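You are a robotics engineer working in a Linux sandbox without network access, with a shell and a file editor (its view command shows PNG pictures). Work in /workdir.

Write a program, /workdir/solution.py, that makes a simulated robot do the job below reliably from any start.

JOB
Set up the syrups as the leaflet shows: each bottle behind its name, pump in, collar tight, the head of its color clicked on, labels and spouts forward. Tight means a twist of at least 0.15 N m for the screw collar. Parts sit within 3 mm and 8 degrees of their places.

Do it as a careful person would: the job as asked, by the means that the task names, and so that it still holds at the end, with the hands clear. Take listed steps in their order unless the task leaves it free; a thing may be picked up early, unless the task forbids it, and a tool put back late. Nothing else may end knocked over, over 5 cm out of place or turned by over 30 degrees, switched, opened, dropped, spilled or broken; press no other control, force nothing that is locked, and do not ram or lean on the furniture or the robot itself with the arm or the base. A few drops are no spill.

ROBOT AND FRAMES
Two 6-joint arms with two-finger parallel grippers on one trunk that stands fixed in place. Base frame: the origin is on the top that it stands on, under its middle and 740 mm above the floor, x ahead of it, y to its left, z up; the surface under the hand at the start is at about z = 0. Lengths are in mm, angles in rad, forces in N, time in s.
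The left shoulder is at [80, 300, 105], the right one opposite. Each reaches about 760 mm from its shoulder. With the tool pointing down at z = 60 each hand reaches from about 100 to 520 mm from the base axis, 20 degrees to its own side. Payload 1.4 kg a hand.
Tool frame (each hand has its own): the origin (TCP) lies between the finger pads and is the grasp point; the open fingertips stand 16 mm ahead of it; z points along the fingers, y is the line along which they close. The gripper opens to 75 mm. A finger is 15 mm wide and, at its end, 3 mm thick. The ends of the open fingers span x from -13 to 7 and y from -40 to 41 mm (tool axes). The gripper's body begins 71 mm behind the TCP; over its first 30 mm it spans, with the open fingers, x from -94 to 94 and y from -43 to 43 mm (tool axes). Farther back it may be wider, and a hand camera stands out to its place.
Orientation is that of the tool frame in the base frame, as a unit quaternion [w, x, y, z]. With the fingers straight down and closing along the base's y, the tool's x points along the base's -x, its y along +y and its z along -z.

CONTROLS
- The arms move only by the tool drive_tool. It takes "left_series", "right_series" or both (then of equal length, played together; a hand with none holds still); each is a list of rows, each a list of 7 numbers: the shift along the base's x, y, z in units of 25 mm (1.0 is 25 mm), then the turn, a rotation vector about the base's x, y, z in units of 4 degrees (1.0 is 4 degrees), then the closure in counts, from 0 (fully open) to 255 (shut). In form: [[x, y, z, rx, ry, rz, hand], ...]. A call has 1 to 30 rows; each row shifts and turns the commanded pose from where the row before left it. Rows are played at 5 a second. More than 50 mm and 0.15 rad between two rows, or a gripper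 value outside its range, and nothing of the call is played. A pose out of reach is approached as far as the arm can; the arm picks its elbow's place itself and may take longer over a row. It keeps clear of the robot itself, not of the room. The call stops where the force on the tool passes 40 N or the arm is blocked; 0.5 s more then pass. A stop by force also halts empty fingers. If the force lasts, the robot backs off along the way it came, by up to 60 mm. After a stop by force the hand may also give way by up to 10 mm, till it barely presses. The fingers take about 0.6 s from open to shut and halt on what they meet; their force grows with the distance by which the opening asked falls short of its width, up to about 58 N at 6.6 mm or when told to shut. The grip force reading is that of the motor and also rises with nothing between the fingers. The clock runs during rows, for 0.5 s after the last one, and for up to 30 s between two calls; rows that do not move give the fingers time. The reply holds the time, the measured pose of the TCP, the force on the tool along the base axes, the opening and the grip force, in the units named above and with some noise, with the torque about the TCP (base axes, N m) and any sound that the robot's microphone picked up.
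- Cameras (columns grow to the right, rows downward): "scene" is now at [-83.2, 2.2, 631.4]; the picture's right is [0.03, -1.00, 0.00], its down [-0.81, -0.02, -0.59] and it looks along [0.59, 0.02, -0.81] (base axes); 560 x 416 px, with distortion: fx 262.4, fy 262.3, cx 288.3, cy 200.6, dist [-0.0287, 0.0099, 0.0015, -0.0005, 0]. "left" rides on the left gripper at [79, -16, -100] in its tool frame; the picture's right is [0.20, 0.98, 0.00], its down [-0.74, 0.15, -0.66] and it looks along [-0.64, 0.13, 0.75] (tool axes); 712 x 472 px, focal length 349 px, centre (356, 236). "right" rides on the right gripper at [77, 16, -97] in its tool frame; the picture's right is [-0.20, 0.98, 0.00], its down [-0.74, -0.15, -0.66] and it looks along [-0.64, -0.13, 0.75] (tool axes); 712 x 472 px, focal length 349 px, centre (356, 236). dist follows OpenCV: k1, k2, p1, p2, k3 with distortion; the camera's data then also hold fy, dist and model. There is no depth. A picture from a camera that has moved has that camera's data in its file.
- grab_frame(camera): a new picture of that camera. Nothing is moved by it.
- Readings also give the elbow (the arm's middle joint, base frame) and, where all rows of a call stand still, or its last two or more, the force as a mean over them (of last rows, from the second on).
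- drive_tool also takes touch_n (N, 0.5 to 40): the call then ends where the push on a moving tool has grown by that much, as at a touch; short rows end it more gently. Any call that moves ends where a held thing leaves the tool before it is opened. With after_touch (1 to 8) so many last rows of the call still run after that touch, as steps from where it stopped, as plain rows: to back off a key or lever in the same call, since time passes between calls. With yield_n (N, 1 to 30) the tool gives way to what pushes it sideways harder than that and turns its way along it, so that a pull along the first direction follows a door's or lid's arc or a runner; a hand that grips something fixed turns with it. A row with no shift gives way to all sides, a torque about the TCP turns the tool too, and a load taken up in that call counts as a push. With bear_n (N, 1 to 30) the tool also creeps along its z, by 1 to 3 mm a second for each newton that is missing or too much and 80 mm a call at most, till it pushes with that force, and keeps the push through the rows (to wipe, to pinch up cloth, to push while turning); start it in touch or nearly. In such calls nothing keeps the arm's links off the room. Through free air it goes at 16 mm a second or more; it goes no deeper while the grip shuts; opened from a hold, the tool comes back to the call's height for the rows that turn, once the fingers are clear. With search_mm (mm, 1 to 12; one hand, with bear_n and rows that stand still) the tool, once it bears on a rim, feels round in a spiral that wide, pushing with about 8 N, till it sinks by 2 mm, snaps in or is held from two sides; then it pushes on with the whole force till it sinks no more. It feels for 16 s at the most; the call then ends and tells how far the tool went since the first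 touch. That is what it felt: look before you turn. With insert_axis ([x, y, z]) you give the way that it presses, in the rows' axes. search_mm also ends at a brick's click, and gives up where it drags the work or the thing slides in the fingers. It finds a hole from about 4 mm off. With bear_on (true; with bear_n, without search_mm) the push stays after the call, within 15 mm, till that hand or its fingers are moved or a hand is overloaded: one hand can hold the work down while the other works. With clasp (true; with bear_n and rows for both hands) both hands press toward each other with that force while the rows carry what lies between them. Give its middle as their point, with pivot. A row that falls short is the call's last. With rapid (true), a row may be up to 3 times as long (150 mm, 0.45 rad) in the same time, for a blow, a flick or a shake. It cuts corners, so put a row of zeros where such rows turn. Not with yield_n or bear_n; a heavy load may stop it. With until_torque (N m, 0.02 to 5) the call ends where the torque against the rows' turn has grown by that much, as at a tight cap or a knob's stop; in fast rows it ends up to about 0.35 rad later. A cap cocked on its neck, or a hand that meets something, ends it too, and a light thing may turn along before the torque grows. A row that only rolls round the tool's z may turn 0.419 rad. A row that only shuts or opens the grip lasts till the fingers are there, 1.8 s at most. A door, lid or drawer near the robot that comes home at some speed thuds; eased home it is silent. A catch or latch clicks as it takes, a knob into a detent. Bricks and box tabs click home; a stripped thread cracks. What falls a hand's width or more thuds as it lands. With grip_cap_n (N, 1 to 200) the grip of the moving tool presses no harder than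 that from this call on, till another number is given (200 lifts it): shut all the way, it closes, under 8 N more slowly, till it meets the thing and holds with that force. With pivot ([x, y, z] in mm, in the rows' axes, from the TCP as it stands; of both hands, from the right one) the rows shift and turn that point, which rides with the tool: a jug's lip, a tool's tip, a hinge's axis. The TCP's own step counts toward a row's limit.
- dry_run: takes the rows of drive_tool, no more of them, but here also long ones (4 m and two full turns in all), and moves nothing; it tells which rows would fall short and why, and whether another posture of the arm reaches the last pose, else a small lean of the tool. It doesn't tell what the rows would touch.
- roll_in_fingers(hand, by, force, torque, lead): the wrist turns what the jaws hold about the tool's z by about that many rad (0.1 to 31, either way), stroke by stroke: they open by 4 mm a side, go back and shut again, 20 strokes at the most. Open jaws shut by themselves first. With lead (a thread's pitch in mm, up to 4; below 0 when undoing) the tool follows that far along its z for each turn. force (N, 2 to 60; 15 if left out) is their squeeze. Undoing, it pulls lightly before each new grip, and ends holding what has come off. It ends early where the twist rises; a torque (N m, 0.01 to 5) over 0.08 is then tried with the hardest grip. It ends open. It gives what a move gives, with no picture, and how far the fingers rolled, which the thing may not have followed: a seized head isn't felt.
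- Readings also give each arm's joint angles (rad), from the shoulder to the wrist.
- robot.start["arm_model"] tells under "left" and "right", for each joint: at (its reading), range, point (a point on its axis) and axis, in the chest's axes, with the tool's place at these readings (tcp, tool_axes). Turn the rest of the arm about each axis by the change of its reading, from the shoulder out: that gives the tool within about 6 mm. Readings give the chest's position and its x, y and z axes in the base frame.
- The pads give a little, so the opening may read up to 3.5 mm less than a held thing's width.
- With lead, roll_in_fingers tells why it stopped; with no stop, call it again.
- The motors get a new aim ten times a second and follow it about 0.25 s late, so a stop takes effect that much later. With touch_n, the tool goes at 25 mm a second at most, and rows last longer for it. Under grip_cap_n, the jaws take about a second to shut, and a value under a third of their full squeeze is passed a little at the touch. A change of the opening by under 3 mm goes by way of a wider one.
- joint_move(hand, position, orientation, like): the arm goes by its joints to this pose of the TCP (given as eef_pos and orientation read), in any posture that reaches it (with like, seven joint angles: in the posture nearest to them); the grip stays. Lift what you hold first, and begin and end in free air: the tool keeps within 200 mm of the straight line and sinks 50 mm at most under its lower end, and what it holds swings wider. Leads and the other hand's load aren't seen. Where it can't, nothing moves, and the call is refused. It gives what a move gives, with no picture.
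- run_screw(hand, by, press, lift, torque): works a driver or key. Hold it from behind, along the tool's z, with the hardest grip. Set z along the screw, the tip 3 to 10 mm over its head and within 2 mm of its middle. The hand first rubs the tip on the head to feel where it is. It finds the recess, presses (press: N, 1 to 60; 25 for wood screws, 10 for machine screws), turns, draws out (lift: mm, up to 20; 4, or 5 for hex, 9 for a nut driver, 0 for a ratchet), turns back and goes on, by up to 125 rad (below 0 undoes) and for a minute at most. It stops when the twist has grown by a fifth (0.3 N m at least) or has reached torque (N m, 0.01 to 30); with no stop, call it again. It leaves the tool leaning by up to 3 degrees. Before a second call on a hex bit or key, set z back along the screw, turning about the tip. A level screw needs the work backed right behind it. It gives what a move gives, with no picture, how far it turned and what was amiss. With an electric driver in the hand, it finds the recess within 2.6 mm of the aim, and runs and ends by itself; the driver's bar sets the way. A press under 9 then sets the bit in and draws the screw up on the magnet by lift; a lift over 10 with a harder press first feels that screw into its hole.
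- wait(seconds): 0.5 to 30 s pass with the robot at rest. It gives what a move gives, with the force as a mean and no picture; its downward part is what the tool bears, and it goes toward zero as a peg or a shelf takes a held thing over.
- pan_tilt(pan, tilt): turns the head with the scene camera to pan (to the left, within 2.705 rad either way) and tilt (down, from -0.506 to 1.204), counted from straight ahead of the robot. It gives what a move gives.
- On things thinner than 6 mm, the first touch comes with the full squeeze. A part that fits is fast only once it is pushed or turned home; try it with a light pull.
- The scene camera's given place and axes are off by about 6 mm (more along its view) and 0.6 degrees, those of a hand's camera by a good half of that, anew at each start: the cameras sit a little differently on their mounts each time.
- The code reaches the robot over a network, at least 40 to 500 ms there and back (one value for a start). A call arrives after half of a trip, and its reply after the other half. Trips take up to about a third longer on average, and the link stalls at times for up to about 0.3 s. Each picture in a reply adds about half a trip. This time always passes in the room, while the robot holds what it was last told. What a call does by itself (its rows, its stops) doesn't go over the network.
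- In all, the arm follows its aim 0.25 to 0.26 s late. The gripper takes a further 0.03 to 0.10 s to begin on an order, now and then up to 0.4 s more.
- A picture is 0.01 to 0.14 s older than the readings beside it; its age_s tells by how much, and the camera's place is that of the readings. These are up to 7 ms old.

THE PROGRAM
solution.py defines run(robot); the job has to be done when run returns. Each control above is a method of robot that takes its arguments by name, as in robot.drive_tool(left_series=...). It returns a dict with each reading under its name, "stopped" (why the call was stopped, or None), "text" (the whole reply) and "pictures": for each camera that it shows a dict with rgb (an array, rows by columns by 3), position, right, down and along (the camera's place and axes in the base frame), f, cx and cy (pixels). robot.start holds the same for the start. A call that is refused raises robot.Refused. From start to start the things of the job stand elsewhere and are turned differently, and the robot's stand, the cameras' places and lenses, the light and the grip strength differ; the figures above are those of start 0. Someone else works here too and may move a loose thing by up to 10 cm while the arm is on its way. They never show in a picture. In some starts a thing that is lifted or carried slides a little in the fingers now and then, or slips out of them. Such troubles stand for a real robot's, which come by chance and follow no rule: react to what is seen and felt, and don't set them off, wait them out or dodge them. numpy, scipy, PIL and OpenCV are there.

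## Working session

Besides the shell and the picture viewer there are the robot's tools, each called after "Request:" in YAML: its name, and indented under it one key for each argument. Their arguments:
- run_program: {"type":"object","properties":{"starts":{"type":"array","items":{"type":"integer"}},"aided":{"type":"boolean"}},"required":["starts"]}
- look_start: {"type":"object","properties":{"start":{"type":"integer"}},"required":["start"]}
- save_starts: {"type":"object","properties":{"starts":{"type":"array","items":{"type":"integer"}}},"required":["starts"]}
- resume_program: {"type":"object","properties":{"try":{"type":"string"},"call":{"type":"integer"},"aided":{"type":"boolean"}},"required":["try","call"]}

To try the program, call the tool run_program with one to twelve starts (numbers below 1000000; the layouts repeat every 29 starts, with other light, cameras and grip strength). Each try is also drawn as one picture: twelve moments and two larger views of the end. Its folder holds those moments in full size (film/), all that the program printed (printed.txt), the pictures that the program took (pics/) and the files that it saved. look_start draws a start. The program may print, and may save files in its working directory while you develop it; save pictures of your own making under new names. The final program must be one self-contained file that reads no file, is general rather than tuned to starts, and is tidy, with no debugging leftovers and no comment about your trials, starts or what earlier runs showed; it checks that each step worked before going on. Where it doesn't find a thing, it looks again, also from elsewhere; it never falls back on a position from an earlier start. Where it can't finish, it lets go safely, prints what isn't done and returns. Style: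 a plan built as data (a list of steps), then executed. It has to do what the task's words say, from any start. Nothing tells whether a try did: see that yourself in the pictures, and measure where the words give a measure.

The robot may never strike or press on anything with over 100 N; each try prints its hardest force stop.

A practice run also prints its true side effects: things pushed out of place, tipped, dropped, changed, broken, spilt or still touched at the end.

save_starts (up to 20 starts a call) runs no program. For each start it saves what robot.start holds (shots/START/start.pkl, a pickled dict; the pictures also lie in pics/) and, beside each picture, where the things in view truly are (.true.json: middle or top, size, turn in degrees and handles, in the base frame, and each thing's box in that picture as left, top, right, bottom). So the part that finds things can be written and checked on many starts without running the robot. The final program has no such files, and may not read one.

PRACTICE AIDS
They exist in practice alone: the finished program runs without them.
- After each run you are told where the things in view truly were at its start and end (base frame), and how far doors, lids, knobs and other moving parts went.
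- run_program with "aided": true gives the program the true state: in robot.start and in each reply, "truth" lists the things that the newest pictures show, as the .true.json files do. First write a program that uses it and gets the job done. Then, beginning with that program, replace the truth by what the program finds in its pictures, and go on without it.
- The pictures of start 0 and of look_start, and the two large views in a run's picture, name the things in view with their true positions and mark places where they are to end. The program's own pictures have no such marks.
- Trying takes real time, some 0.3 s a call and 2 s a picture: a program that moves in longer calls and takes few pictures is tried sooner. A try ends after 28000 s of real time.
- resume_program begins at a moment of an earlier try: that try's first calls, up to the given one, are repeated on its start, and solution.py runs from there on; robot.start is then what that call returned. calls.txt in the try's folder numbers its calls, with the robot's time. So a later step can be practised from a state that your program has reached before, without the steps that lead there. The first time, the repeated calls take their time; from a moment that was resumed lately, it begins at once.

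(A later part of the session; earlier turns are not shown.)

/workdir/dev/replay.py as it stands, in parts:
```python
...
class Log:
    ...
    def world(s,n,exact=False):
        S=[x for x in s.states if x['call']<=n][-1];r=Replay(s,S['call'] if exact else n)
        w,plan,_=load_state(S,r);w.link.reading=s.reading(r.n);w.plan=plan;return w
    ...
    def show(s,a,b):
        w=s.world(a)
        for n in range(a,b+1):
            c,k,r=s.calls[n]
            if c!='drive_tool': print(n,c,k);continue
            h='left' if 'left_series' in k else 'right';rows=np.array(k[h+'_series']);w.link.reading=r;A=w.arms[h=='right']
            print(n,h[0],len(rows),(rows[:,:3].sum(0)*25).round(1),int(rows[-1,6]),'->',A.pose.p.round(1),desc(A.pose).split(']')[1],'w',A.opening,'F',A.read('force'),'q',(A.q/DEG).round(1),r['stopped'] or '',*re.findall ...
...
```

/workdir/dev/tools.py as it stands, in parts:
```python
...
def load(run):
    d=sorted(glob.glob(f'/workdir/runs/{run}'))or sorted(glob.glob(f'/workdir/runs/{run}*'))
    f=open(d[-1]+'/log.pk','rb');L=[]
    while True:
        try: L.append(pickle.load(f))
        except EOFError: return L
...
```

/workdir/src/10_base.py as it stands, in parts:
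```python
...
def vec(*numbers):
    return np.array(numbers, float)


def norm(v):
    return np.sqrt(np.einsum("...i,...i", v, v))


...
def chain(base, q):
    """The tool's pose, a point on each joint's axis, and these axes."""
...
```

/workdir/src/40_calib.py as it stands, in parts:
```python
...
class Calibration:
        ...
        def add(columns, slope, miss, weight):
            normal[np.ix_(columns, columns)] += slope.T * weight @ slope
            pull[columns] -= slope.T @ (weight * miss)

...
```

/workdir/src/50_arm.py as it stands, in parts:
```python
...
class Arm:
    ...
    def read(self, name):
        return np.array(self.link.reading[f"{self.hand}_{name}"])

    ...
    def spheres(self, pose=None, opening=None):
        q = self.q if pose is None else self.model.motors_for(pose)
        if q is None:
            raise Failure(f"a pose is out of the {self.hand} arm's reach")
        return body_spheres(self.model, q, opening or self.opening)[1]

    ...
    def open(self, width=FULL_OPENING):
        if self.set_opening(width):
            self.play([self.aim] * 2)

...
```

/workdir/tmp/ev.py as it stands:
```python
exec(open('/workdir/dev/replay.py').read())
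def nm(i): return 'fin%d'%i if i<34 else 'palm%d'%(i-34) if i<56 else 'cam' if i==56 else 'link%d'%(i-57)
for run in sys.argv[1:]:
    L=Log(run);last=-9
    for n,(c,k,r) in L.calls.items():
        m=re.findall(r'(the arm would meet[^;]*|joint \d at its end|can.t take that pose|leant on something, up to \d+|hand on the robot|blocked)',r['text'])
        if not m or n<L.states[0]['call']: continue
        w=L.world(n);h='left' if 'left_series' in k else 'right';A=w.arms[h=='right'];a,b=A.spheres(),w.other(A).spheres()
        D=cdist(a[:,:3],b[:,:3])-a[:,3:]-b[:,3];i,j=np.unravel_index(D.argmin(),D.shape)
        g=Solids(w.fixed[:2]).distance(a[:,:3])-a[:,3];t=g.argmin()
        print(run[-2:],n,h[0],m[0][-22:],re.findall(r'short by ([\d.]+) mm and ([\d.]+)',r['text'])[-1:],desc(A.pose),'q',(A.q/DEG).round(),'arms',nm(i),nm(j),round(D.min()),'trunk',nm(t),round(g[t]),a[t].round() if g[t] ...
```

```bash
cd /workdir && ls runs | tail -15; for n in 20 33 41 56 32 36 44 48 50 51; do python tmp/ev.py 022_start$n; done 2>&1 | sed 's/  */ /g' | cut -c1-210
```

```text
020_start14
020_start20
020_start3
021_start41
021_start50
022_start20
022_start32
022_start33
022_start36
022_start41
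022_start44
022_start48
022_start50
022_start51
022_start56
20 871 r can't take that pose [('0.0', '0.052')] [276. -78. 182.] h41 t39 q [ 47. -18. 112. 45. 5. 3.] arms fin0 fin24 9 trunk cam 191 
20 918 r joint 6 at its end [('5.0', '0.017')] [205. 39. 170.] h-3 t80 q [ 92. 10. 104. 67. 80. 116.] arms cam link9 159 trunk link1 2 [ 48. 21. 315. 46.]
33 232 l hand on the robot [] [124. 86. 81.] h-55 t57 q [-94. -49. 157. 21. -35. -16.] arms palm13 fin30 30 trunk fin21 50 
33 1155 r uld meet the other arm [('12.0', '0.017')] [138. 146. 97.] h5 t38 q [88. 36. 62. 71. 38. 78.] arms link2 link8 14 trunk link4 39 [ 66. 24. 349. 41.]
33 1197 r uld meet the other arm [('3.0', '0.0')] [138. 147. 96.] h7 t37 q [88. 37. 62. 70. 37. 76.] arms link2 link8 14 trunk link4 40 
33 1201 r uld meet the other arm [('12.0', '0.017')] [139. 146. 96.] h6 t37 q [88. 37. 62. 70. 38. 77.] arms link2 link8 15 trunk link4 40 
33 1208 r uld meet the other arm [('12.0', '0.0')] [139. 147. 96.] h6 t37 q [88. 37. 62. 71. 38. 77.] arms link2 link8 15 trunk link4 40 
33 1216 r uld meet the other arm [('7.0', '0.017')] [104. 88. 427.] h52 t67 q [91. 4. 46. 62. 28. 31.] arms fin13 link1 23 trunk cam 77 
33 1217 r uld meet the other arm [('18.0', '0.122')] [103. 88. 428.] h53 t67 q [91. 4. 46. 62. 28. 31.] arms fin13 link1 22 trunk cam 77 
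33 1219 l uld meet the other arm [('9.0', '0.052')] [219. 61. 214.] h-78 t20 q [-56. -1. 84. 76. 5. 26.] arms link1 fin13 22 trunk fin29 159 
33 1221 r uld meet the other arm [('6.0', '0.017')] [103. 88. 428.] h53 t67 q [91. 4. 46. 62. 28. 31.] arms fin13 link1 22 trunk cam 77 
33 1223 r joint 4 at its end [('10.0', '0.017')] [171. -9. 423.] h36 t57 q [78. 5. 33. 87. 28. 33.] arms fin2 link2 31 trunk cam 110 
33 1225 l joint 4 at its end [('5.0', '0.017')] [221. 67. 276.] h-61 t25 q [-54. 1. 67. 86. 3. 11.] arms palm12 fin1 38 trunk fin27 171 
33 1232 r joint 4 at its end [('36.0', '0.122')] [168. -43. 406.] h31 t54 q [77. -4. 46. 87. 29. 37.] arms fin0 link5 277 trunk cam 111 
33 1234 l joint 4 at its end [('6.0', '0.017')] [211. 263. 168.] h-89 t30 q [ 1. -29. 116. 87. 27. 95.] arms palm12 fin0 253 trunk link8 206 
41 802 l uld meet the other arm [('17.0', '0.122')] [316. 86. 251.] h-30 t81 q [-44. -39. 138. -1. -12. -16.] arms fin3 link1 22 trunk cam 195 
41 1065 r hand on the robot [] [ 158. -142. 29.] h35 t34 q [ 70. -44. 156. 34. 17. 35.] arms link0 cam 46 trunk fin26 108 
41 1112 r hand on the robot [] [ 156. -145. 27.] h35 t33 q [ 71. -44. 156. 34. 17. 36.] arms link0 fin27 219 trunk palm3 108 
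41 1163 r hand on the robot [] [ 156. -140. 25.] h36 t33 q [ 69. -43. 156. 33. 15. 34.] arms palm15 fin3 216 trunk fin26 106 
41 1170 r hand on the robot [] [ 160. -139. 29.] h35 t34 q [ 71. -43. 156. 33. 18. 36.] arms link0 fin3 230 trunk palm3 107 
41 1176 r hand on the robot [] [ 159. -141. 29.] h34 t34 q [ 70. -44. 156. 33. 18. 36.] arms link0 fin3 232 trunk palm3 108 
56 857 l uld meet the other arm [('9.0', '0.0')] [ 260. -269. 229.] h-79 t58 q [-68. 37. 45. 34. 10. 6.] arms fin33 link8 46 trunk link8 103 
56 858 l meet the robot's body [('5.0', '0.017')] [ 35. -147. 224.] h-39 t62 q [-107. 11. 82. 44. -51. -54.] arms fin3 link11 101 trunk palm17 15 [-33. -75. 330. 35.]
56 860 r uld meet the other arm [('6.0', '0.0')] [329. -8. 133.] h9 t91 q [ 67. 8. 145. -64. 58. -1.] arms link3 fin2 11 trunk link1 107 
56 866 l meet the robot's body [('18.0', '0.052')] [ 44. -121. 225.] h-33 t62 q [-108. 9. 83. 51. -54. -63.] arms fin33 link8 75 trunk palm17 2 [-29. -54. 332. 35.]
56 877 l uld meet the other arm [('9.0', '0.052')] [ 52. -125. 243.] h-32 t60 q [-105. 7. 81. 51. -50. -64.] arms fin2 link4 29 trunk palm20 7 [-42. -56. 283. 15.]
56 878 l uld meet the other arm [('39.0', '0.087')] [ 51. -125. 243.] h-32 t60 q [-105. 7. 81. 51. -49. -64.] arms fin2 link4 30 trunk palm20 7 [-42. -56. 284. 15.]
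56 879 r on something, up to 6 [] [368. -3. 115.] h8 t90 q [ 61. 15. 140. -65. 53. 1.] arms link4 fin2 30 trunk link1 117 
56 880 r on something, up to 6 [] [369. -3. 115.] h8 t90 q [ 61. 15. 140. -65. 53. 1.] arms link4 fin2 30 trunk link1 118 
56 881 r uld meet the other arm [('3.0', '0.0')] [368. -4. 115.] h8 t90 q [ 61. 15. 140. -65. 53. 1.] arms link4 fin2 30 trunk link1 118 
56 883 r uld meet the other arm [('4.0', '0.0')] [368. -3. 115.] h8 t90 q [ 61. 15. 140. -65. 53. 1.] arms link4 fin2 30 trunk link1 117 
56 884 r uld meet the other arm [('37.0', '0.105')] [368. -2. 116.] h8 t90 q [ 61. 15. 140. -65. 53. 1.] arms link4 fin2 30 trunk link1 117 
56 885 r on something, up to 5 [] [368. -2. 117.] h8 t90 q [ 61. 15. 140. -65. 53. 1.] arms link4 fin2 30 trunk link1 117 
56 886 r uld meet the other arm [('4.0', '0.0')] [368. -2. 117.] h8 t90 q [ 61. 15. 140. -65. 53. 1.] arms link4 fin2 30 trunk link1 117 
56 888 r on something, up to 5 [] [368. -2. 117.] h8 t90 q [ 61. 15. 140. -65. 53. 1.] arms link4 fin2 30 trunk link1 117 
56 889 r uld meet the other arm [('4.0', '0.017')] [368. -2. 117.] h8 t90 q [ 61. 15. 140. -65. 53. 1.] arms link4 fin2 30 trunk link1 118 
56 891 r uld meet the other arm [('11.0', '0.0')] [368. -2. 117.] h8 t90 q [ 61. 15. 140. -65. 53. 1.] arms link4 fin2 30 trunk link1 117 
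56 892 l uld meet the other arm [('10.0', '0.017')] [ 26. -125. 370.] h-56 t65 q [-102. 2. 63. 50. -30. -41.] arms fin2 link6 35 trunk cam 38 [-74. -29. 357. 22.]
56 895 r on something, up to 5 [] [368. -2. 117.] h8 t90 q [ 61. 15. 140. -65. 53. 1.] arms link6 fin2 33 trunk link1 117 
56 897 r uld meet the other arm [('4.0', '0.017')] [368. -2. 117.] h8 t90 q [ 61. 15. 140. -65. 53. 1.] arms link6 fin2 33 trunk link1 118 
56 902 l joint 3 at its end [('12.0', '0.035')] [156. 61. 222.] h-86 t105 q [-47. -73. 175. -34. 20. -59.] arms fin1 link8 306 trunk cam 81 
56 913 l joint 3 at its end [('12.0', '0.035')] [172. 67. 219.] h-85 t105 q [-36. -66. 175. -41. 31. -59.] arms fin0 palm18 47 trunk cam 96 
56 916 r blocked [] [341. -16. 207.] h34 t62 q [ 49. -11. 116. 13. 14. 7.] arms fin26 fin12 147 trunk cam 180 
32 920 r can't take that pose [('0.0', '0.052')] [383. 33. 180.] h66 t39 q [ 42. 20. 74. 51. -14. -20.] arms fin0 fin25 6 trunk link8 190 
44 749 r can't take that pose [('0.0', '0.052')] [ 385. -162. 182.] h42 t47 q [ 17. -10. 111. 36. -17. -21.] arms fin26 palm13 13 trunk link9 215 
44 1029 r can't take that pose [('0.0', '0.052')] [381. 79. 184.] h68 t47 q [ 45. 21. 77. 39. -16. -18.] arms fin0 fin25 14 trunk link8 181 
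50 928 r can't take that pose [('0.0', '0.052')] [370. 82. 183.] h71 t48 q [ 45. 18. 80. 35. -19. -20.] arms fin0 fin25 12 trunk link8 179 
51 724 l uld meet the other arm [('18.0', '0.052')] [196. -32. 311.] h-71 t88 q [-57. -31. 128. -6. 14. -28.] arms fin32 palm18 21 trunk cam 91 
```

```bash
cd /workdir && python - <<'E'
import pickle,numpy as np
s=pickle.load(open('shots/0/start.pkl','rb'))
import pprint
pprint.pprint(s['arm_model']['left'],width=200)
E
cat dev/tools.py | head -60; cat dev/full.py
```

```text
{'at': [0.00419, 0.4311, 0.0, 1.3083, 1.39417, 1.56504, 0.01134],
 'axis': [[0.0, 0.0, -1.0], [0.0042, 1.0, 0.0], [0.0, 0.0, 0.0], [0.0042, 1.0, 0.0], [0.0042, 1.0, 0.0], [1.0, -0.0042, 0.0081], [-0.0081, 0.0058, 1.0]],
 'point': [[60.0, 300.0, -40.9], [80.0, 299.9, 0.0], [80.0, 299.9, 0.0], [190.3, 299.4, 239.9], [441.9, 298.4, 257.9], [482.0, 298.2, 184.2], [442.8, 298.2, 148.6]],
 'range': [[-2.58309, 3.01942], [-1.53589, 2.05949], [0.0, 0.0], [0.03491, 3.05433], [-1.53589, 1.53589], [0.03491, 3.10669], [-2.05949, 2.05949]],
 'slides': [False, False, False, False, False, False, False],
 'tcp': [399.9, 297.1, 17.3],
 'tool_axes': [[-0.9999, -0.0072, -0.008], [-0.0072, 1.0, -0.0059], [0.0081, -0.0058, -1.0]]}
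import pickle,glob,sys,time,json
for f in sorted(glob.glob('/workdir/src/[1-9]*.py')): exec(compile(open(f).read(),f,'exec'))
np.set_printoptions(precision=2,suppress=True,linewidth=220)
def bright(v,g=1.5): return (255*np.clip(v.rgb*(g/255),0,1)**.8).astype(np.uint8)
def overlay(v,items,S=1,crop=None,g=1.5,mask=False):
    im=bright(v,g)
    if mask: im[cv2.Canny((v.map('open')*255).astype(np.uint8),50,100)>0]=(255,0,0)
    im=cv2.resize(im,None,fx=S,fy=S,interpolation=cv2.INTER_CUBIC);P=[]
    for shape,pose in items:
        px=shape_pixels(v,shape,pose);P.append(px); f,a,w,s=match_edges(v,shape,pose,2)
        for p,ww,ss in zip(px,w,s):
            if abs(p).max()<3000: cv2.circle(im,tuple(((p+.5)*S*8-4).astype(int)),8 if S>1 else 5,(0,255,255) if ww>.1 else (255,0,255) if ss else (90,90,255),-1,cv2.LINE_AA,3)
    if crop:
        c=np.clip(np.median(np.vstack(P),0),crop,np.array(v.rgb.shape[1::-1])-crop); im=im[int((c[1]-crop[1])*S):int((c[1]+crop[1])*S),int((c[0]-crop[0])*S):int((c[0]+crop[0])*S)]
    return np.ascontiguousarray(im[::-1,::-1]) if v.tool is not None else im
def tile(rows,f='/workdir/tmp/a.png'):
    def pad(i,h,w): return np.pad(i,((0,h-i.shape[0]),(0,w-i.shape[1]),(0,0)))
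    R=[np.hstack([pad(i,max(j.shape[0] for j in r),i.shape[1]+2) for i in r]) for r in rows if r]
    cv2.imwrite(f,np.vstack([pad(r,r.shape[0]+2,max(j.shape[1] for j in R)) for r in R])[...,::-1])
def fit_free(make,x0,sig,views,reaches=(8,5,3,2,2),hidden=None):
    "make(x)->(shape,pose)"
    x0=np.array(x0,float);sig=np.array(sig,float);z=np.zeros(len(x0))
    for reach in reaches:
        found,across,weight,ins=(np.concatenate(p) for p in zip(*[match_edges(v,*make(x0+z*sig),reach,hidden) for v in views]))
        f=lambda z:((np.vstack([shape_pixels(v,*make(x0+z*sig)) for v in views])-found)*across).sum(1)
        r=f(z);J=np.array([(f(z+1e-3*e)-r)/1e-3 for e in np.eye(len(z))]).T
        for s in np.geomspace(reach,max(.15*reach,.6),5):
            w=weight/(1+(r/s)**2)**2;d=-np.linalg.solve(J.T*w@J+np.eye(len(z)),J.T@(w*r)+z);z=z+d;r=r+J@d
    print('  support %.2f'%(((abs(r)<1.5)&(weight>.1)).sum()/ins.sum()),'med %.2f'%np.median(abs(r[weight>.1])),end=' ')
    return x0+z*sig
def oldviews(run):
    g={};exec(open('/workdir/dev/cal0.py').read(),g)
    return [View(dict(rgb=v['rgb'],f=349.,cx=356,cy=236),Pose(v['p'],v['R']),Pose(v['tp'],v['tR']),v['r'][v['h']+'_gripper_width']) for v in g['calviews'](run)]
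def cal0():
    L,E,P=pickle.load(open('/workdir/tmp/cal0.pkl','rb'))
    V=[]
    for d in L:
        v=View(dict(rgb=d['rgb'],f=349.,cx=356,cy=236),Pose(*d['cam']),Pose(*d['tool']),d['w']);v.h=d['h'];V.append(v)
    return V,E,P
def load(run):
    d=sorted(glob.glob(f'/workdir/runs/{run}'))or sorted(glob.glob(f'/workdir/runs/{run}*'))
    f=open(d[-1]+'/log.pk','rb');L=[]
    while True:
        try: L.append(pickle.load(f))
        except EOFError: return L
def fat(r):
    r=dict(r)
    if r.get('pictures'): r['pictures']={c:dict(p,rgb=cv2.imdecode(p['rgb'],1)) for c,p in r['pictures'].items()}
    return r
def alltruth(L):
    T=[]
    for n,k,r in L[::-1]:
        for t in (r.get('truth')or[]):
            if not any(u['name']==t['name'] and np.allclose(u['centre'],t['centre'],atol=2) for u in T): T.append(t)
    return T
def survey(run):
    L=load(run);st=fat(L[0][2]);M={h:ArmModel(st,h) for h in('left','right')};V=[];S=[]
    for n,k,r in L:
        if 'clock' in r: last=r
        if n=='grab_frame':
import base64,zlib
RESUME=None;T0=time.time();WALL=9000
def P_(p): return (p.p,p.R)
def dump_state(w,plan):
    T=w.things
    return dict(call=SPY.n,start={k:v for k,v in START.items() if k not in('truth','pictures')},pics={c:dict(p,rgb=None) for c,p in START['pictures'].items()},
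      arms=[dict(errors=a.model.errors.copy(),load=a.model.load,closure=a.closure,order=P_(a.order),aimed=a.aimed,drag=a.drag) for a in w.arms],
      things=[dict({k:v for k,v in t.__dict__.items() if k not in('shape','host','local')},local=P_(t.local),host=None if t.host is None else (T+w.arms).index(t.host)) for t in T],
      cam=P_(w.head_camera_error),unseen=[(P_(b.pose),b.half) for b in w.unseen],plan=[(s.stage,s.text,s.tries) for s in plan])
def load_state(S,robot):
    st=dict(S['start'],pictures={c:dict(p,rgb=np.zeros((472,712,3),np.uint8)) for c,p in S['pics'].items()});robot.start=st
    w=World(robot)
    for a,d in zip(w.arms,S['arms']):
        a.model.errors=d['errors'].copy();a.model.load=d['load'];a.closure=d['closure'];a.order=Pose(*d['order']);a.aimed=d['aimed'];a.drag=d['drag']
        w.open_views[a]=a.model.view(st['pictures'][a.hand],75)
    for d in S['things']:
        k,f=d['kind'],d['flavour'];sh=globals()[k+'_shape']
        t=Thing(k,sh(f) if f else sh(d['names']) if k=='rack' else sh,f);t.__dict__.update(d);t.local=Pose(*d['local']);w.things.append(t)
    for t in w.things: t.host=None if t.host is None else (w.things+w.arms)[t.host]
    w.head_camera_error=Pose(*S['cam']);w.unseen=[Block(Pose(*p),h) for p,h in S['unseen']]
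    steps={(s.stage,s.text):s for s in make_plan()};plan=[]
    for a,b,c in S['plan']:
        if (a,b) in steps: steps[a,b].tries=c;plan.append(steps[a,b])
    return w,plan,st
def desc(p): return '%s h%.0f t%.0f'%(p.p.round(),wrap(bearing(p.R[:,1])-np.pi/2)/DEG,np.arccos(-p.R[2,2])/DEG)
def G_(a,b): g=a.gap_to(b);return '%s %s'%(g[:3].round(1),(g[3:]/DEG).round(1))
MID={'bottle':(0,0,77.5),'pump':(0,0,85),'collar':(0,0,10),'head':(-14,0,12)}
def true_(t,pose=None):
    pose=pose or t.pose
    if t.kind not in MID: return ''
    c=pose(MID[t.kind]);C=[u for r in SPY.truths[-2:] for u in r if u['name'].endswith(t.kind)]
    if not C: return ''
    u=min(C,key=lambda u:norm(c-u['centre']))
    return '[err %s tilt %.1f/%.1f yaw %.0f/%.0f]'%((c-u['centre']).round(1),pose.lean/DEG,u.get('tilt',0),pose.yaw/DEG,wrap((u['yaw']+90)*DEG)/DEG)
def instrument():
    g=globals()
    def hook(owner,name):
        def deco(f):
            old=g[name] if owner is None else getattr(owner,name)
            def new(*a,**k): return f(old,*a,**k)
            if owner is None: g[name]=new
            else: setattr(owner,name,new)
        return deco
    def say(*a): print('   ',SPY.n,*a)
    @hook(None,'attempt')
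    def _(old,*a):
        t=old(*a)
        if t and not isinstance(t,Failure): traceback.print_exception(t,file=sys.stdout)
        return t
    @hook(World,'hunt')
    def _(old,w,t):
        say('hunt',t,t.pose.p.round());r=old(w,t);say('found',t,t.host and str(t.host),t.pose.p.round(),true_(t));return r
    @hook(None,'confirm')
    def _(old,w,t,v):
        b=t.pose;r=old(w,t,v);say('confirm',t,G_(b,r),true_(t,r));return r
    @hook(None,'close_on')
    def _(old,w,a,t,h,*x):
        say('close_on',t,a.hand,desc(t.pose@h));r=old(w,a,t,h,*x);say('closed',a.opening,G_(t.pose@h,a.pose));return r
    @hook(None,'measure_hold')
    def _(old,w,a,t,v):
        b=t.pose;r=old(w,a,t,v);say('hold',t,G_(b,t.pose),'pres',[np.round(presence(t.shape,t.pose,[x],w.solids([t])),2).tolist() for x in v],true_(t));return r
    @hook(None,'measure_site')
    def _(old,w,s,v):
        r=old(w,s,v);say('site',G_(s.pose,r),true_(s.host,s.host.pose.shifted(r.p-s.pose.p)));return r
    @hook(None,'lower')
    def _(old,a,t,goal):
        say('lower from',G_(goal,t.pose),a.hand,desc(a.pose));r=old(a,t,goal);say('lowered %.1f'%r,G_(goal,t.pose),'lag',G_(a.aim,a.pose),a.read('force'));return r
    @hook(None,'press_home')
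    def _(old,a,tool,s):
        r=old(a,tool,s);say('pressed',r,G_(tool,a.pose),'lag',G_(a.aim,a.pose),a.read('force'));return r
    @hook(None,'swing')
    def _(old,a,*x,**k):
        r=old(a,*x,**k);say('swing',a.hand,desc(a.pose),'w',a.opening,'lag',G_(a.aim,a.pose),a.read('force'),a.read('ft_torque').tolist());return r
    @hook(None,'height_over_seat')
    def _(old,w,p,v):
        r=old(w,p,v);say('over seat',p,round(r,1),true_(p));return r
    @hook(None,'plan_twist')
    def _(old,*x):
        r=old(*x);say('twist plan',r and (r[0].hand,desc(r[1]),round(r[2]/DEG),desc(r[3])));return r
    @hook(World,'find_front')
    def _(old,w,t,v):
        r=old(w,t,v)
        if t.kind in('head','bottle'): say('front',t,round(t.pose.yaw/DEG,1),'doubt',round(r/DEG),true_(t))
        return r
    @hook(World,'aim_camera')
    def _(old,w,a,marks,s,liked,*r):
        ok=old(w,a,marks,s,liked,*r);c=a.pose@a.model.mount();d=marks.mean(0)-c.p
        say('aim',a.hand,ok,'dist %.0f off %.0f elev %.0f'%(norm(d),abs(wrap(bearing(d)-np.array(liked))).min()/DEG,np.arcsin(-d[2]/norm(d))/DEG));return ok
    @hook(World,'survey')
    def _(old,w):
        r=old(w)
        for t in w.things: say(t,t.pose.p.round(1),round(t.pose.yaw/DEG,1),true_(t))
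        return r
    @hook(None,'execute')
    def _(old,w,plan):
        for s in plan:
            def act(w,s=s,do=s.action):
                s.tries-=1;SPY.put(('state',{},dump_state(w,[s]+plan)));s.tries+=1
                print('>>',SPY.n,'t=%.0f cpu=%.0f wall=%.0f'%(w.link.reading['clock'],time.process_time(),time.time()-T0),s.text)
                if time.time()-T0>WALL or abs(T0-BUILT)<20000 and time.time()>BUILT+WALL+1500: raise RuntimeError('wall clock cap')
                return do(w)
            s.action=act
        return old(w,plan)
run0=run
def run(robot):
    global SPY,START,make_plan
    out=sys.stdout;sys.stdout=open("out.txt","w",buffering=1);np.set_printoptions(suppress=True,linewidth=200,precision=1)
    print('began',round(T0-BUILT));SPY=Spy(robot);START=robot.start;instrument()
    try:
        if RESUME:
            S=pickle.loads(zlib.decompress(base64.b64decode(RESUME)));w,plan,START=load_state(S,SPY);SPY.n=S['call'];w.link.call('wait',seconds=.5)
            w.survey=lambda:None;make_plan=lambda:plan[:STEPS];globals()['World']=lambda r:w
        run0(SPY)
    except Exception: traceback.print_exc(file=sys.stdout);traceback.print_exc(file=out)
    sys.stdout.flush();print(*[l for l in open('out.txt') if l.startswith(('Could','Not','All','The '))][:8],sep='',file=out)
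```

```bash
cd /workdir && cat > tmp/pairs.py <<'E'
exec(open('/workdir/dev/replay.py').read())
C={'fin':range(0,34),'palm':range(34,50),'mot':range(50,53),'cam':range(53,57),'l0':[57],'l1':[58],'l2':[59],'fore':range(60,65),'elb':[65],'up':range(66,71)}
out=[]
for run in ['022_start%d'%n for n in (20,32,33,36,41,44,48,50,51,56)]:
    L=Log(run);w=L.world(L.states[0]['call'])
    for n,(c,k,r) in L.calls.items():
        if c!='drive_tool' or n<L.states[0]['call']: continue
        w.link.reading=r;h='left' if 'left_series' in k else 'right'
        kind='arm' if 'meet the other arm' in r['text'] else 'body' if "meet the robot's body" in r['text'] else 'self' if 'hand on the robot' in r['text'] else ''
        out.append((run,n,h,kind,[a.q for a in w.arms],[a.opening for a in w.arms],[a.spheres() for a in w.arms]))
pickle.dump(out,open('tmp/pairs.pk','wb'))
E
python tmp/pairs.py; cat > tmp/pairs2.py <<'E'
exec(open('/workdir/dev/tools.py').read())
C={'fin':range(0,34),'palm':range(34,50),'mot':range(50,53),'cam':range(53,57),'l0':[57],'l1':[58],'l2':[59],'fore':range(60,65),'elb':[65],'up':range(66,71)}
O=pickle.load(open('tmp/pairs.pk','rb'));N=list(C)
M=[]
for run,n,h,kind,q,o,(a,b) in O:
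    D=cdist(a[:,:3],b[:,:3])-a[:,3:]-b[:,3]
    m=np.array([[D[np.ix_(C[x],C[y])].min() for y in N] for x in N]);M.append(np.minimum(m,m.T))
M=np.array(M);bad=np.array([o[3]=='arm' for o in O])
near=np.convolve(bad,np.ones(9),'same')>0
print('     ',N)
for i,x in enumerate(N): print(x.ljust(5),M[~near].min(0)[i].round())
for k in np.nonzero(bad)[0]:
    m=M[k];print(O[k][:3],[(N[i],N[j],round(m[i,j])) for i in range(10) for j in range(i,10) if m[i,j]<50])
E
python tmp/pairs2.py; grep -h -o "[^.]*hand on the robot[^.]*\." runs/022_start41/calls.txt | head -2; python - <<'E'
exec(open('/workdir/dev/replay.py').read())
L=Log('022_start41');print(L.calls[1112][2]['text'][:900]);L=Log('022_start56');print(L.calls[879][2]['text'][:700]);print(L.calls[857][2]['text'][:500])
E
```

```text
      ['fin', 'palm', 'mot', 'cam', 'l0', 'l1', 'l2', 'fore', 'elb', 'up']
fin   [ 5.  3. 27.  3. 25. 28. 26. 14. 49.  6.]
palm  [ 3. 11. 38. 10. 29. 51. 27. 46. 54. 12.]
mot   [27. 38. 70.  5. 61. 77. 59. 70. 81. 47.]
cam   [  3.  10.   5.  60.   3.  60.  27.  45. 115.  25.]
l0    [25. 29. 61.  3. 43. 49. 57. 52. 36.  9.]
l1    [ 28.  51.  77.  60.  49. 116.  71.  85.  49.  60.]
l2    [26. 27. 59. 27. 57. 71. 84. 60. 26. 26.]
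fore  [ 14.  46.  70.  45.  52.  85.  60. 121.  91. 108.]
elb   [ 49.  54.  81. 115.  36.  49.  26.  91. 210. 235.]
up    [  6.  12.  47.  25.   9.  60.  26. 108. 235. 288.]
('022_start33', 1155, 'right') [('l0', 'elb', 24), ('l0', 'up', 21), ('l1', 'elb', 38), ('l2', 'elb', 14), ('l2', 'up', 28)]
('022_start33', 1197, 'right') [('l0', 'elb', 24), ('l0', 'up', 21), ('l1', 'elb', 39), ('l2', 'elb', 14), ('l2', 'up', 28)]
('022_start33', 1201, 'right') [('l0', 'elb', 25), ('l0', 'up', 21), ('l1', 'elb', 39), ('l2', 'elb', 15), ('l2', 'up', 29)]
('022_start33', 1208, 'right') [('l0', 'elb', 25), ('l0', 'up', 21), ('l1', 'elb', 39), ('l2', 'elb', 15), ('l2', 'up', 29)]
('022_start33', 1216, 'right') [('fin', 'mot', 41), ('fin', 'l1', 23), ('fin', 'l2', 42), ('fin', 'fore', 36)]
('022_start33', 1217, 'right') [('fin', 'mot', 42), ('fin', 'l1', 22), ('fin', 'l2', 42), ('fin', 'fore', 35)]
('022_start33', 1219, 'left') [('fin', 'mot', 42), ('fin', 'l1', 22), ('fin', 'l2', 42), ('fin', 'fore', 35)]
('022_start33', 1221, 'right') [('fin', 'mot', 42), ('fin', 'l1', 22), ('fin', 'l2', 42), ('fin', 'fore', 35)]
('022_start41', 802, 'left') [('fin', 'mot', 46), ('fin', 'l1', 22), ('fin', 'l2', 38), ('fin', 'fore', 31)]
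('022_start51', 724, 'left') [('fin', 'mot', 21), ('fin', 'l0', 39), ('fin', 'l1', 37), ('fin', 'l2', 33), ('palm', 'mot', 30), ('palm', 'l0', 41), ('palm', 'l1', 39), ('palm', 'l2', 35)]
('022_start56', 857, 'left') [('fin', 'fore', 49), ('fin', 'elb', 46)]
('022_start56', 860, 'right') [('fin', 'l1', 32), ('fin', 'fore', 11), ('fin', 'elb', 45), ('fin', 'up', 49), ('palm', 'fore', 38)]
('022_start56', 877, 'left') [('fin', 'fore', 29), ('fin', 'elb', 40), ('palm', 'fore', 44), ('palm', 'elb', 44)]
('022_start56', 878, 'left') [('fin', 'fore', 30), ('fin', 'elb', 40), ('palm', 'fore', 45), ('palm', 'elb', 44)]
('022_start56', 881, 'right') [('fin', 'fore', 30), ('fin', 'elb', 40), ('palm', 'fore', 44), ('palm', 'elb', 44)]
('022_start56', 883, 'right') [('fin', 'fore', 30), ('fin', 'elb', 40), ('palm', 'fore', 44), ('palm', 'elb', 44)]
('022_start56', 884, 'right') [('fin', 'fore', 30), ('fin', 'elb', 40), ('palm', 'fore', 44), ('palm', 'elb', 43)]
('022_start56', 886, 'right') [('fin', 'fore', 30), ('fin', 'elb', 40), ('palm', 'fore', 43), ('palm', 'elb', 43)]
('022_start56', 889, 'right') [('fin', 'fore', 30), ('fin', 'elb', 40), ('palm', 'fore', 44), ('palm', 'elb', 44)]
('022_start56', 891, 'right') [('fin', 'fore', 30), ('fin', 'elb', 40), ('palm', 'fore', 44), ('palm', 'elb', 43)]
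('022_start56', 892, 'left') [('fin', 'fore', 35), ('fin', 'elb', 43)]
('022_start56', 897, 'right') [('fin', 'fore', 33), ('fin', 'elb', 43)]
clock: 2024.1
left_eef_pos: [251.0, 131.3, 270.7]
left_orientation: [0.323, 0.078, 0.942, -0.049]
left_force: [-0.5, 0.8, -0.4]
left_ft_torque: [-0.04, 0.01, -0.01]
left_gripper_width: 47.3
left_finger_force: 0.0
left_joint angles: [0.874, -0.298, 0.0, 1.55, 1.328, 1.948, 0.599]
left_elbow: [19.7, 344.9, 356.8]
right_eef_pos: [146.7, -129.1, 38.5]
right_orientation: [0.286, -0.239, 0.917, 0.141]
right_force: [3.6, -1.1, 9.1]
right_ft_torque: [-0.82, 1.22, 0.19]
right_gripper_width: 46.6
right_finger_force: 0.1
right_joint angles: [1.234, -0.761, 0.0, 2.721, 0.599, 1.876, 0.632]
right_elbow: [7.5, -451.0, 295.8]
right joints allow a turn about the tool's z of: [1.396, 0.0]
chest position: [0.2, -0.1, 104.9]
chest axes: [[1.0, 0.0, 0.0], [0.0, 1.0, 0.0], [0.0, 0.0, 1.0]]
head pan, tilt: [0.002, 0.951]
stops so far: 2, the hardest at 54 N
stopped in row 8 (right hand): the force on the tool
clock: 1530.2
left_eef_pos: [49.5, -132.0, 262.9]
left_orientation: [0.419, 0.159, 0.849, -0.28]
left_force: [-3.6, 5.7, -3.9]
left_mean force: [-3.67, 6.06, -3.51]
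left_ft_torque: [-0.7, -0.42, 0.07]
left_gripper_width: 48.9
left_finger_force: 0.1
left_joint angles: [1.827, 0.124, 0.0, 1.41, 0.89, 2.428, 1.121]
left_elbow: [46.5, 246.9, 366.7]
right_eef_pos: [380.2, 1.8, 117.0]
right_orientation: [0.704, -0.043, 0.707, 0.052]
right_force: [-0.9, 0.9, -1.3]
right_mean force: [-0.37, 0.64, -0.12]
right_ft_torque: [0.07, 0.08, -0.06]
right_gripper_width: 51.0
right_finger_force: 45.1
right_joint angles: [1.063, 0.265, 0.0, 2.449, -1.136, 2.498, 0.017]
right_elbow: [104.3, -223.6, 362.1]
the ri
clock: 1474.6
left_eef_pos: [265.5, -272.6, 256.8]
left_orientation: [0.405, 0.547, 0.653, -0.333]
left_force: [2.8, -8.4, 3.5]
left_ft_torque: [-0.06, 0.0, 0.04]
left_gripper_width: 74.9
left_finger_force: 0.1
left_joint angles: [1.185, 0.653, 0.0, 0.794, 0.6, 1.391, -0.099]
left_elbow: [126.4, 136.0, 316.4]
left hand out of reach, approached as far as the arm can: row 6 (row 6: the arm would meet the other arm; short by 9.0 mm and 0.0 rad)
right_eef_pos: [369.9, -400.5, 69.8]
right_orientation
```

```bash
cd /workdir && cat > tmp/pairs3.py <<'E'
exec(open('/workdir/dev/tools.py').read())
O=pickle.load(open('tmp/pairs.pk','rb'))
def segs(q,side):
    tool,P,A=chain(vec(60,300*side,105),q);t=np.linspace(0,1,12)[:,None]
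    fl=P[4]+tool.R[:,2]*95
    return [a+t*(b-a) for a,b in ((P[1],P[2]),(P[2],P[3]),(P[3],P[4]),(P[4],fl),(fl,tool.p))]
N=['up','fore','wr','mot','fin'];M=[]
for run,n,h,kind,q,o,_ in O:
    a,b=segs(q[0],1),segs(q[1],-1);m=np.array([[cdist(x,y).min() for y in b] for x in a]);M.append(np.minimum(m,m.T))
M=np.array(M);bad=np.array([o[3]=='arm' for o in O])
near=np.convolve(bad,np.ones(9),'same')>0
print('     ',N)
for i,x in enumerate(N): print(x.ljust(5),M[~near].min(0)[i].round())
for k in np.nonzero(bad)[0]:
    m=M[k];print(O[k][:3],[(N[i],N[j],round(m[i,j])) for i in range(5) for j in range(i,5) if m[i,j]<135])
for o in O:
    if o[3] in('body','self'):
        s=segs(o[4][o[2]=='right'],1 if o[2]=='left' else -1);print(o[:4],[x[-1].round().tolist() for x in s])
        a=o[6][o[2]=='right'];base=vec(60,300 if o[2]=='left' else -300,0);d=norm((a[:,:3]-base)[:,:2])-a[:,3];i=np.argsort(d[:60])[:3];print('    nearest own axis',i,d[i].round(),a[i].round().tolist())
        D=cdist(a[:60,:3],a[66:,:3])-a[:60,3:]-a[66:,3];print('    upper',np.unravel_index(D.argmin(),D.shape),D.min().round())
E
python tmp/pairs3.py; grep -n "1112\|1065" runs/022_start41/calls.txt | cut -c1-400;  python - <<'E'
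exec(open('/workdir/dev/replay.py').read())
L=Log('022_start41');print(L.calls[1112][2]['text'][850:]);L=Log('022_start56');print(L.calls[879][2]['text'][690:])
E
```

```text
      ['up', 'fore', 'wr', 'mot', 'fin']
up    [344. 149. 130. 117. 107.]
fore  [149. 155. 155. 115.  85.]
wr    [130. 155. 178. 122. 111.]
mot   [117. 115. 122. 108.  57.]
fin   [107.  85. 111.  57.  39.]
('022_start33', 1155, 'right') []
('022_start33', 1197, 'right') []
('022_start33', 1201, 'right') []
('022_start33', 1208, 'right') []
('022_start33', 1216, 'right') [('fore', 'mot', 125), ('fore', 'fin', 73), ('wr', 'mot', 125), ('wr', 'fin', 88), ('mot', 'fin', 118)]
('022_start33', 1217, 'right') [('fore', 'mot', 125), ('fore', 'fin', 73), ('wr', 'mot', 125), ('wr', 'fin', 89), ('mot', 'fin', 119)]
('022_start33', 1219, 'left') [('fore', 'mot', 125), ('fore', 'fin', 73), ('wr', 'mot', 125), ('wr', 'fin', 89), ('mot', 'fin', 119)]
('022_start33', 1221, 'right') [('fore', 'mot', 125), ('fore', 'fin', 73), ('wr', 'mot', 125), ('wr', 'fin', 89), ('mot', 'fin', 119)]
('022_start41', 802, 'left') [('fore', 'fin', 81), ('wr', 'fin', 77), ('mot', 'fin', 89), ('fin', 'fin', 120)]
('022_start51', 724, 'left') [('fore', 'mot', 104), ('fore', 'fin', 91), ('wr', 'mot', 95), ('wr', 'fin', 92), ('mot', 'mot', 100), ('mot', 'fin', 99)]
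('022_start56', 857, 'left') [('fore', 'mot', 127), ('fore', 'fin', 117)]
('022_start56', 860, 'right') [('up', 'fin', 119), ('fore', 'mot', 125), ('fore', 'fin', 85)]
('022_start56', 877, 'left') [('up', 'fin', 119), ('fore', 'fin', 92)]
('022_start56', 878, 'left') [('up', 'fin', 119), ('fore', 'fin', 93)]
('022_start56', 881, 'right') [('up', 'fin', 119), ('fore', 'fin', 93)]
('022_start56', 883, 'right') [('up', 'fin', 119), ('fore', 'fin', 93)]
('022_start56', 884, 'right') [('up', 'fin', 119), ('fore', 'mot', 135), ('fore', 'fin', 93)]
('022_start56', 886, 'right') [('up', 'fin', 119), ('fore', 'mot', 135), ('fore', 'fin', 93)]
('022_start56', 889, 'right') [('up', 'fin', 119), ('fore', 'mot', 135), ('fore', 'fin', 93)]
('022_start56', 891, 'right') [('up', 'fin', 119), ('fore', 'mot', 135), ('fore', 'fin', 93)]
('022_start56', 892, 'left') [('up', 'fin', 127), ('fore', 'fin', 127)]
('022_start56', 897, 'right') [('up', 'fin', 127), ('fore', 'fin', 127)]
('022_start33', 232, 'left', 'self') [[72.0, 480.0, 277.0], [55.0, 229.0, 260.0], [52.0, 171.0, 214.0], [102.0, 106.0, 166.0], [131.0, 79.0, 93.0]]
    nearest own axis [58 59 52] [21. 78. 87.] [[56.0, 233.0, 259.0, 46.0], [53.0, 180.0, 265.0, 42.0], [51.0, 178.0, 214.0, 35.0]]
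    upper (np.int64(55), np.int64(0)) 36.0
('022_start41', 1065, 'right', 'self') [[5.0, -455.0, 294.0], [89.0, -219.0, 259.0], [103.0, -180.0, 198.0], [147.0, -141.0, 123.0], [148.0, -127.0, 41.0]]
    nearest own axis [58 55 56] [51. 76. 80.] [[100.0, -212.0, 258.0, 46.0], [69.0, -205.0, 94.0, 19.0], [36.0, -201.0, 74.0, 22.0]]
    upper (np.int64(55), np.int64(0)) 12.0
('022_start41', 1112, 'right', 'self') [[6.0, -453.0, 296.0], [89.0, -218.0, 259.0], [102.0, -179.0, 197.0], [146.0, -142.0, 121.0], [147.0, -129.0, 39.0]]
    nearest own axis [58 55 56] [53. 76. 80.] [[101.0, -210.0, 257.0, 46.0], [68.0, -205.0, 93.0, 19.0], [35.0, -201.0, 74.0, 22.0]]
    upper (np.int64(55), np.int64(0)) 12.0
('022_start41', 1163, 'right', 'self') [[3.0, -449.0, 299.0], [92.0, -217.0, 257.0], [107.0, -178.0, 196.0], [148.0, -138.0, 120.0], [147.0, -124.0, 37.0]]
    nearest own axis [58 55 56] [55. 79. 81.] [[104.0, -209.0, 256.0, 46.0], [71.0, -203.0, 93.0, 19.0], [37.0, -199.0, 74.0, 22.0]]
    upper (np.int64(55), np.int64(0)) 14.0
('022_start41', 1170, 'right', 'self') [[7.0, -451.0, 298.0], [90.0, -216.0, 259.0], [104.0, -176.0, 198.0], [148.0, -137.0, 124.0], [150.0, -124.0, 41.0]]
    nearest own axis [58 55 56] [54. 81. 84.] [[101.0, -208.0, 258.0, 46.0], [71.0, -201.0, 93.0, 19.0], [38.0, -197.0, 73.0, 22.0]]
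    upper (np.int64(55), np.int64(0)) 16.0
('022_start41', 1176, 'right', 'self') [[5.0, -453.0, 296.0], [90.0, -218.0, 259.0], [104.0, -178.0, 198.0], [148.0, -140.0, 124.0], [150.0, -126.0, 41.0]]
    nearest own axis [58 55 56] [52. 79. 83.] [[101.0, -211.0, 258.0, 46.0], [70.0, -202.0, 94.0, 19.0], [37.0, -198.0, 73.0, 22.0]]
    upper (np.int64(55), np.int64(0)) 15.0
('022_start56', 858, 'left', 'body') [[39.0, 232.0, 364.0], [-34.0, -5.0, 412.0], [-49.0, -53.0, 358.0], [10.0, -114.0, 315.0], [33.0, -154.0, 245.0]]
    nearest own axis [58 52 59] [281. 337. 338.] [[-41.0, -11.0, 402.0, 46.0], [-56.0, -53.0, 346.0, 35.0], [-56.0, -62.0, 397.0, 42.0]]
    upper (np.int64(58), np.int64(4)) 188.0
('022_start56', 866, 'left', 'body') [[42.0, 244.0, 366.0], [-32.0, 8.0, 418.0], [-46.0, -35.0, 359.0], [17.0, -90.0, 315.0], [41.0, -128.0, 244.0]]
    nearest own axis [58 52 59] [268. 318. 324.] [[-39.0, 2.0, 409.0, 46.0], [-53.0, -35.0, 348.0, 35.0], [-55.0, -48.0, 398.0, 42.0]]
    upper (np.int64(58), np.int64(4)) 187.0
708:708 1065.6 s drive_tool
1065:1065 1953.5 s drive_tool
1112:1112 2024.1 s drive_tool
opped in row 8 (right hand): the force on the tool passed its limit at 54 N (the readings are from after the stop) (hand on the robot's body); the commanded pose is now the measured one
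.1]
the right forearm leant on something, up to 6 N
chest position: [0.1, -0.0, 105.1]
chest axes: [[1.0, 0.0, 0.0], [0.0, 1.0, 0.0], [0.0, 0.0, 1.0]]
head pan, tilt: [0.002, 0.949]
```

```bash
cd /workdir && ls runs/022_start41 runs/022_start41/film | head -40; python - <<'E'
import cv2,glob
for f in sorted(glob.glob('/workdir/runs/022_start41/film/*'))[-3:]+glob.glob('/workdir/runs/022_start41/*.png'): print(f,cv2.imread(f).shape)
E
```

```text
runs/022_start41:
calls.txt
film
film.png
log.pk
out.txt
pics
printed.txt
solution.py

runs/022_start41/film:
00_0s.png
01_119s.png
02_313s.png
03_631s.png
04_803s.png
05_1022s.png
06_1473s.png
07_1708s.png
08_1957s.png
09_2053s.png
10_2235s.png
11_2727s.png
/workdir/runs/022_start41/film/09_2053s.png (400, 640, 3)
/workdir/runs/022_start41/film/10_2235s.png (400, 640, 3)
/workdir/runs/022_start41/film/11_2727s.png (400, 640, 3)
/workdir/runs/022_start41/film.png (1000, 1280, 3)
```

View /workdir/runs/022_start41/film.png

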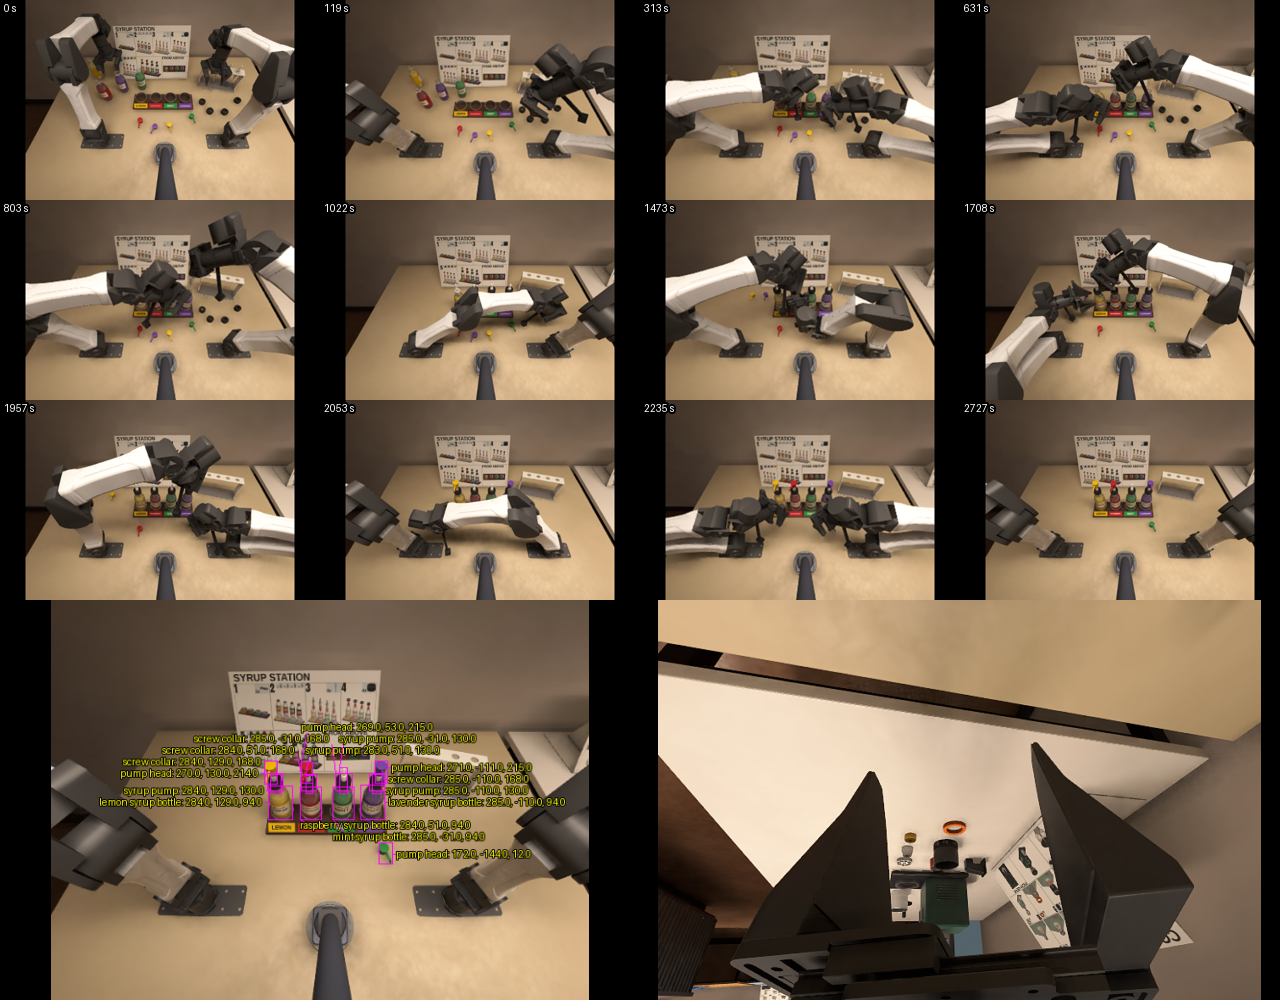

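```bash
cd /workdir && cat > tmp/pairs4.py <<'E'
exec(open('/workdir/dev/tools.py').read())
O=pickle.load(open('tmp/pairs.pk','rb'))
R=[]
for run,n,h,kind,q,o,S in O:
    a=S[h=='right'];c=a[56]
    if c[0]<125 and c[2]<110: R.append((c[0].round(),c[1].round(),c[2].round(),run[-2:],n,kind))
seen=set()
for r in sorted(R,key=lambda r:r[0]+r[2]):
    k=(r[0]//12,r[1]//25,r[2]//12,r[5])
    if k not in seen: seen.add(k);print(*r,end=' | ')
    if len(seen)>50: break
E
python tmp/pairs4.py; echo; python - <<'E'
exec(open('/workdir/dev/replay.py').read())
L=Log('022_start33');L.show(230,234);print(L.calls[232][2]['left_ft_torque'])
L=Log('022_start41');L.show(1109,1113)
E
```

```text
6.0 -146.0 48.0 33 1115  | -16.0 110.0 74.0 20 1252  | -24.0 -165.0 91.0 33 1113  | 18.0 -109.0 55.0 50 1059  | 3.0 186.0 76.0 33 234  | 28.0 161.0 56.0 41 1120  | -11.0 -130.0 98.0 50 1056  | 9.0 -169.0 80.0 20 1586  | 7.0 -145.0 83.0 33 1119  | 1.0 182.0 94.0 41 1069  | -13.0 110.0 109.0 20 1256  | -3.0 141.0 100.0 41 1117  | 33.0 186.0 70.0 33 232 self | 61.0 -106.0 48.0 33 1334  | 35.0 -201.0 74.0 41 1112 self | 36.0 -201.0 74.0 41 1065 self | 37.0 -198.0 73.0 41 1176 self | 56.0 -68.0 54.0 48 1130  | 19.0 -106.0 91.0 50 1063  | 26.0 -209.0 86.0 41 1114  | 60.0 -95.0 52.0 44 1182  | 59.0 -94.0 54.0 44 1179  | 21.0 -201.0 94.0 41 1161  | 64.0 141.0 52.0 50 1095  | 21.0 -206.0 96.0 41 1110  | 85.0 -73.0 32.0 56 1083  | 29.0 160.0 90.0 41 1127  | 85.0 -76.0 34.0 56 1080  | 25.0 -110.0 95.0 44 1176  | 21.0 90.0 101.0 41 810  | 84.0 -76.0 38.0 56 1079  | 54.0 -99.0 68.0 56 1086  | 42.0 -159.0 81.0 20 1546  | 75.0 83.0 48.0 51 1166  | 60.0 145.0 64.0 33 1368  | 46.0 -125.0 79.0 33 157  | 42.0 -163.0 84.0 20 1490  | 31.0 -92.0 96.0 48 1056  | 62.0 -113.0 67.0 33 1266  | 38.0 81.0 92.0 51 1162  | 84.0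 -76.0 48.0 56 1076  | 40.0 162.0 95.0 50 1093  | 36.0 -71.0 104.0 41 774  | 83.0 -86.0 57.0 50 1132  | 36.0 67.0 105.0 33 785  | 49.0 -96.0 94.0 50 1130  | 66.0 182.0 78.0 41 1303  | 61.0 -113.0 84.0 33 117  | 56.0 -69.0 89.0 48 1131  | 50.0 -68.0 96.0 20 797  | 68.0 -127.0 79.0 20 157  | 
230 grab_frame {'camera': 'right'}
231 l 2 [-0.  0. -0.] 0 -> [224.5 175.5 184.9]  h-0 t62 w 74.9 F [ 1.4 -0.4  2.8] q [-73.3 -39.6 129.3  58.5 -59.7 -51.5] 
232 l 16 [ -83.  -110.9  -99.8] 0 -> [123.8  85.7  81. ]  h-55 t57 w 74.9 F [1.9 2.8 6.4] q [-93.7 -49.4 157.   20.5 -35.  -16.2] stopped in row 12 (left hand): the force on the tool passed its limit at 47 N (the readings are from after the stop) (hand on the robot's body); the commanded pose is now the measured one
233 wait {'seconds': 1.0}
234 l 7 [ -5.6  30.6 -10.9] 0 -> [121.5 118.1  71. ]  h-38 t50 w 74.9 F [ 3.7  2.  -2.3] q [-99.  -43.2 151.4  39.7 -45.2 -43.6] 
[1.1, 0.99, -0.16]
1109 r 2 [-0.6  1.6  1.2] 95 -> [242.1  31.6 239.8]  h77 t50 w 51.5 F [-0.8 -1.4 -0.2] q [ 57.5 -11.1  98.9  38.  -14.5  -8.8] 
1110 r 15 [ -93.7 -184.4 -187.6] 95 -> [ 151.7 -158.8   64.1]  h30 t39 w 46.6 F [-0.5  1.3  2.8] q [ 80.7 -50.1 150.2  48.2  29.5  47.5] 
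1111 grab_frame {'camera': 'right'}
1112 r 8 [ 28.7  25.8 -38.7] 95 -> [ 156.2 -144.5   26.7]  h35 t33 w 46.6 F [ 3.6 -1.1  9.1] q [ 70.7 -43.6 155.9  34.4  17.5  36.2] stopped in row 8 (right hand): the force on the tool passed its limit at 54 N (the readings are from after the stop) (hand on the robot's body); the commanded pose is now the measured one
1113 wait {'seconds': 1.0}
```

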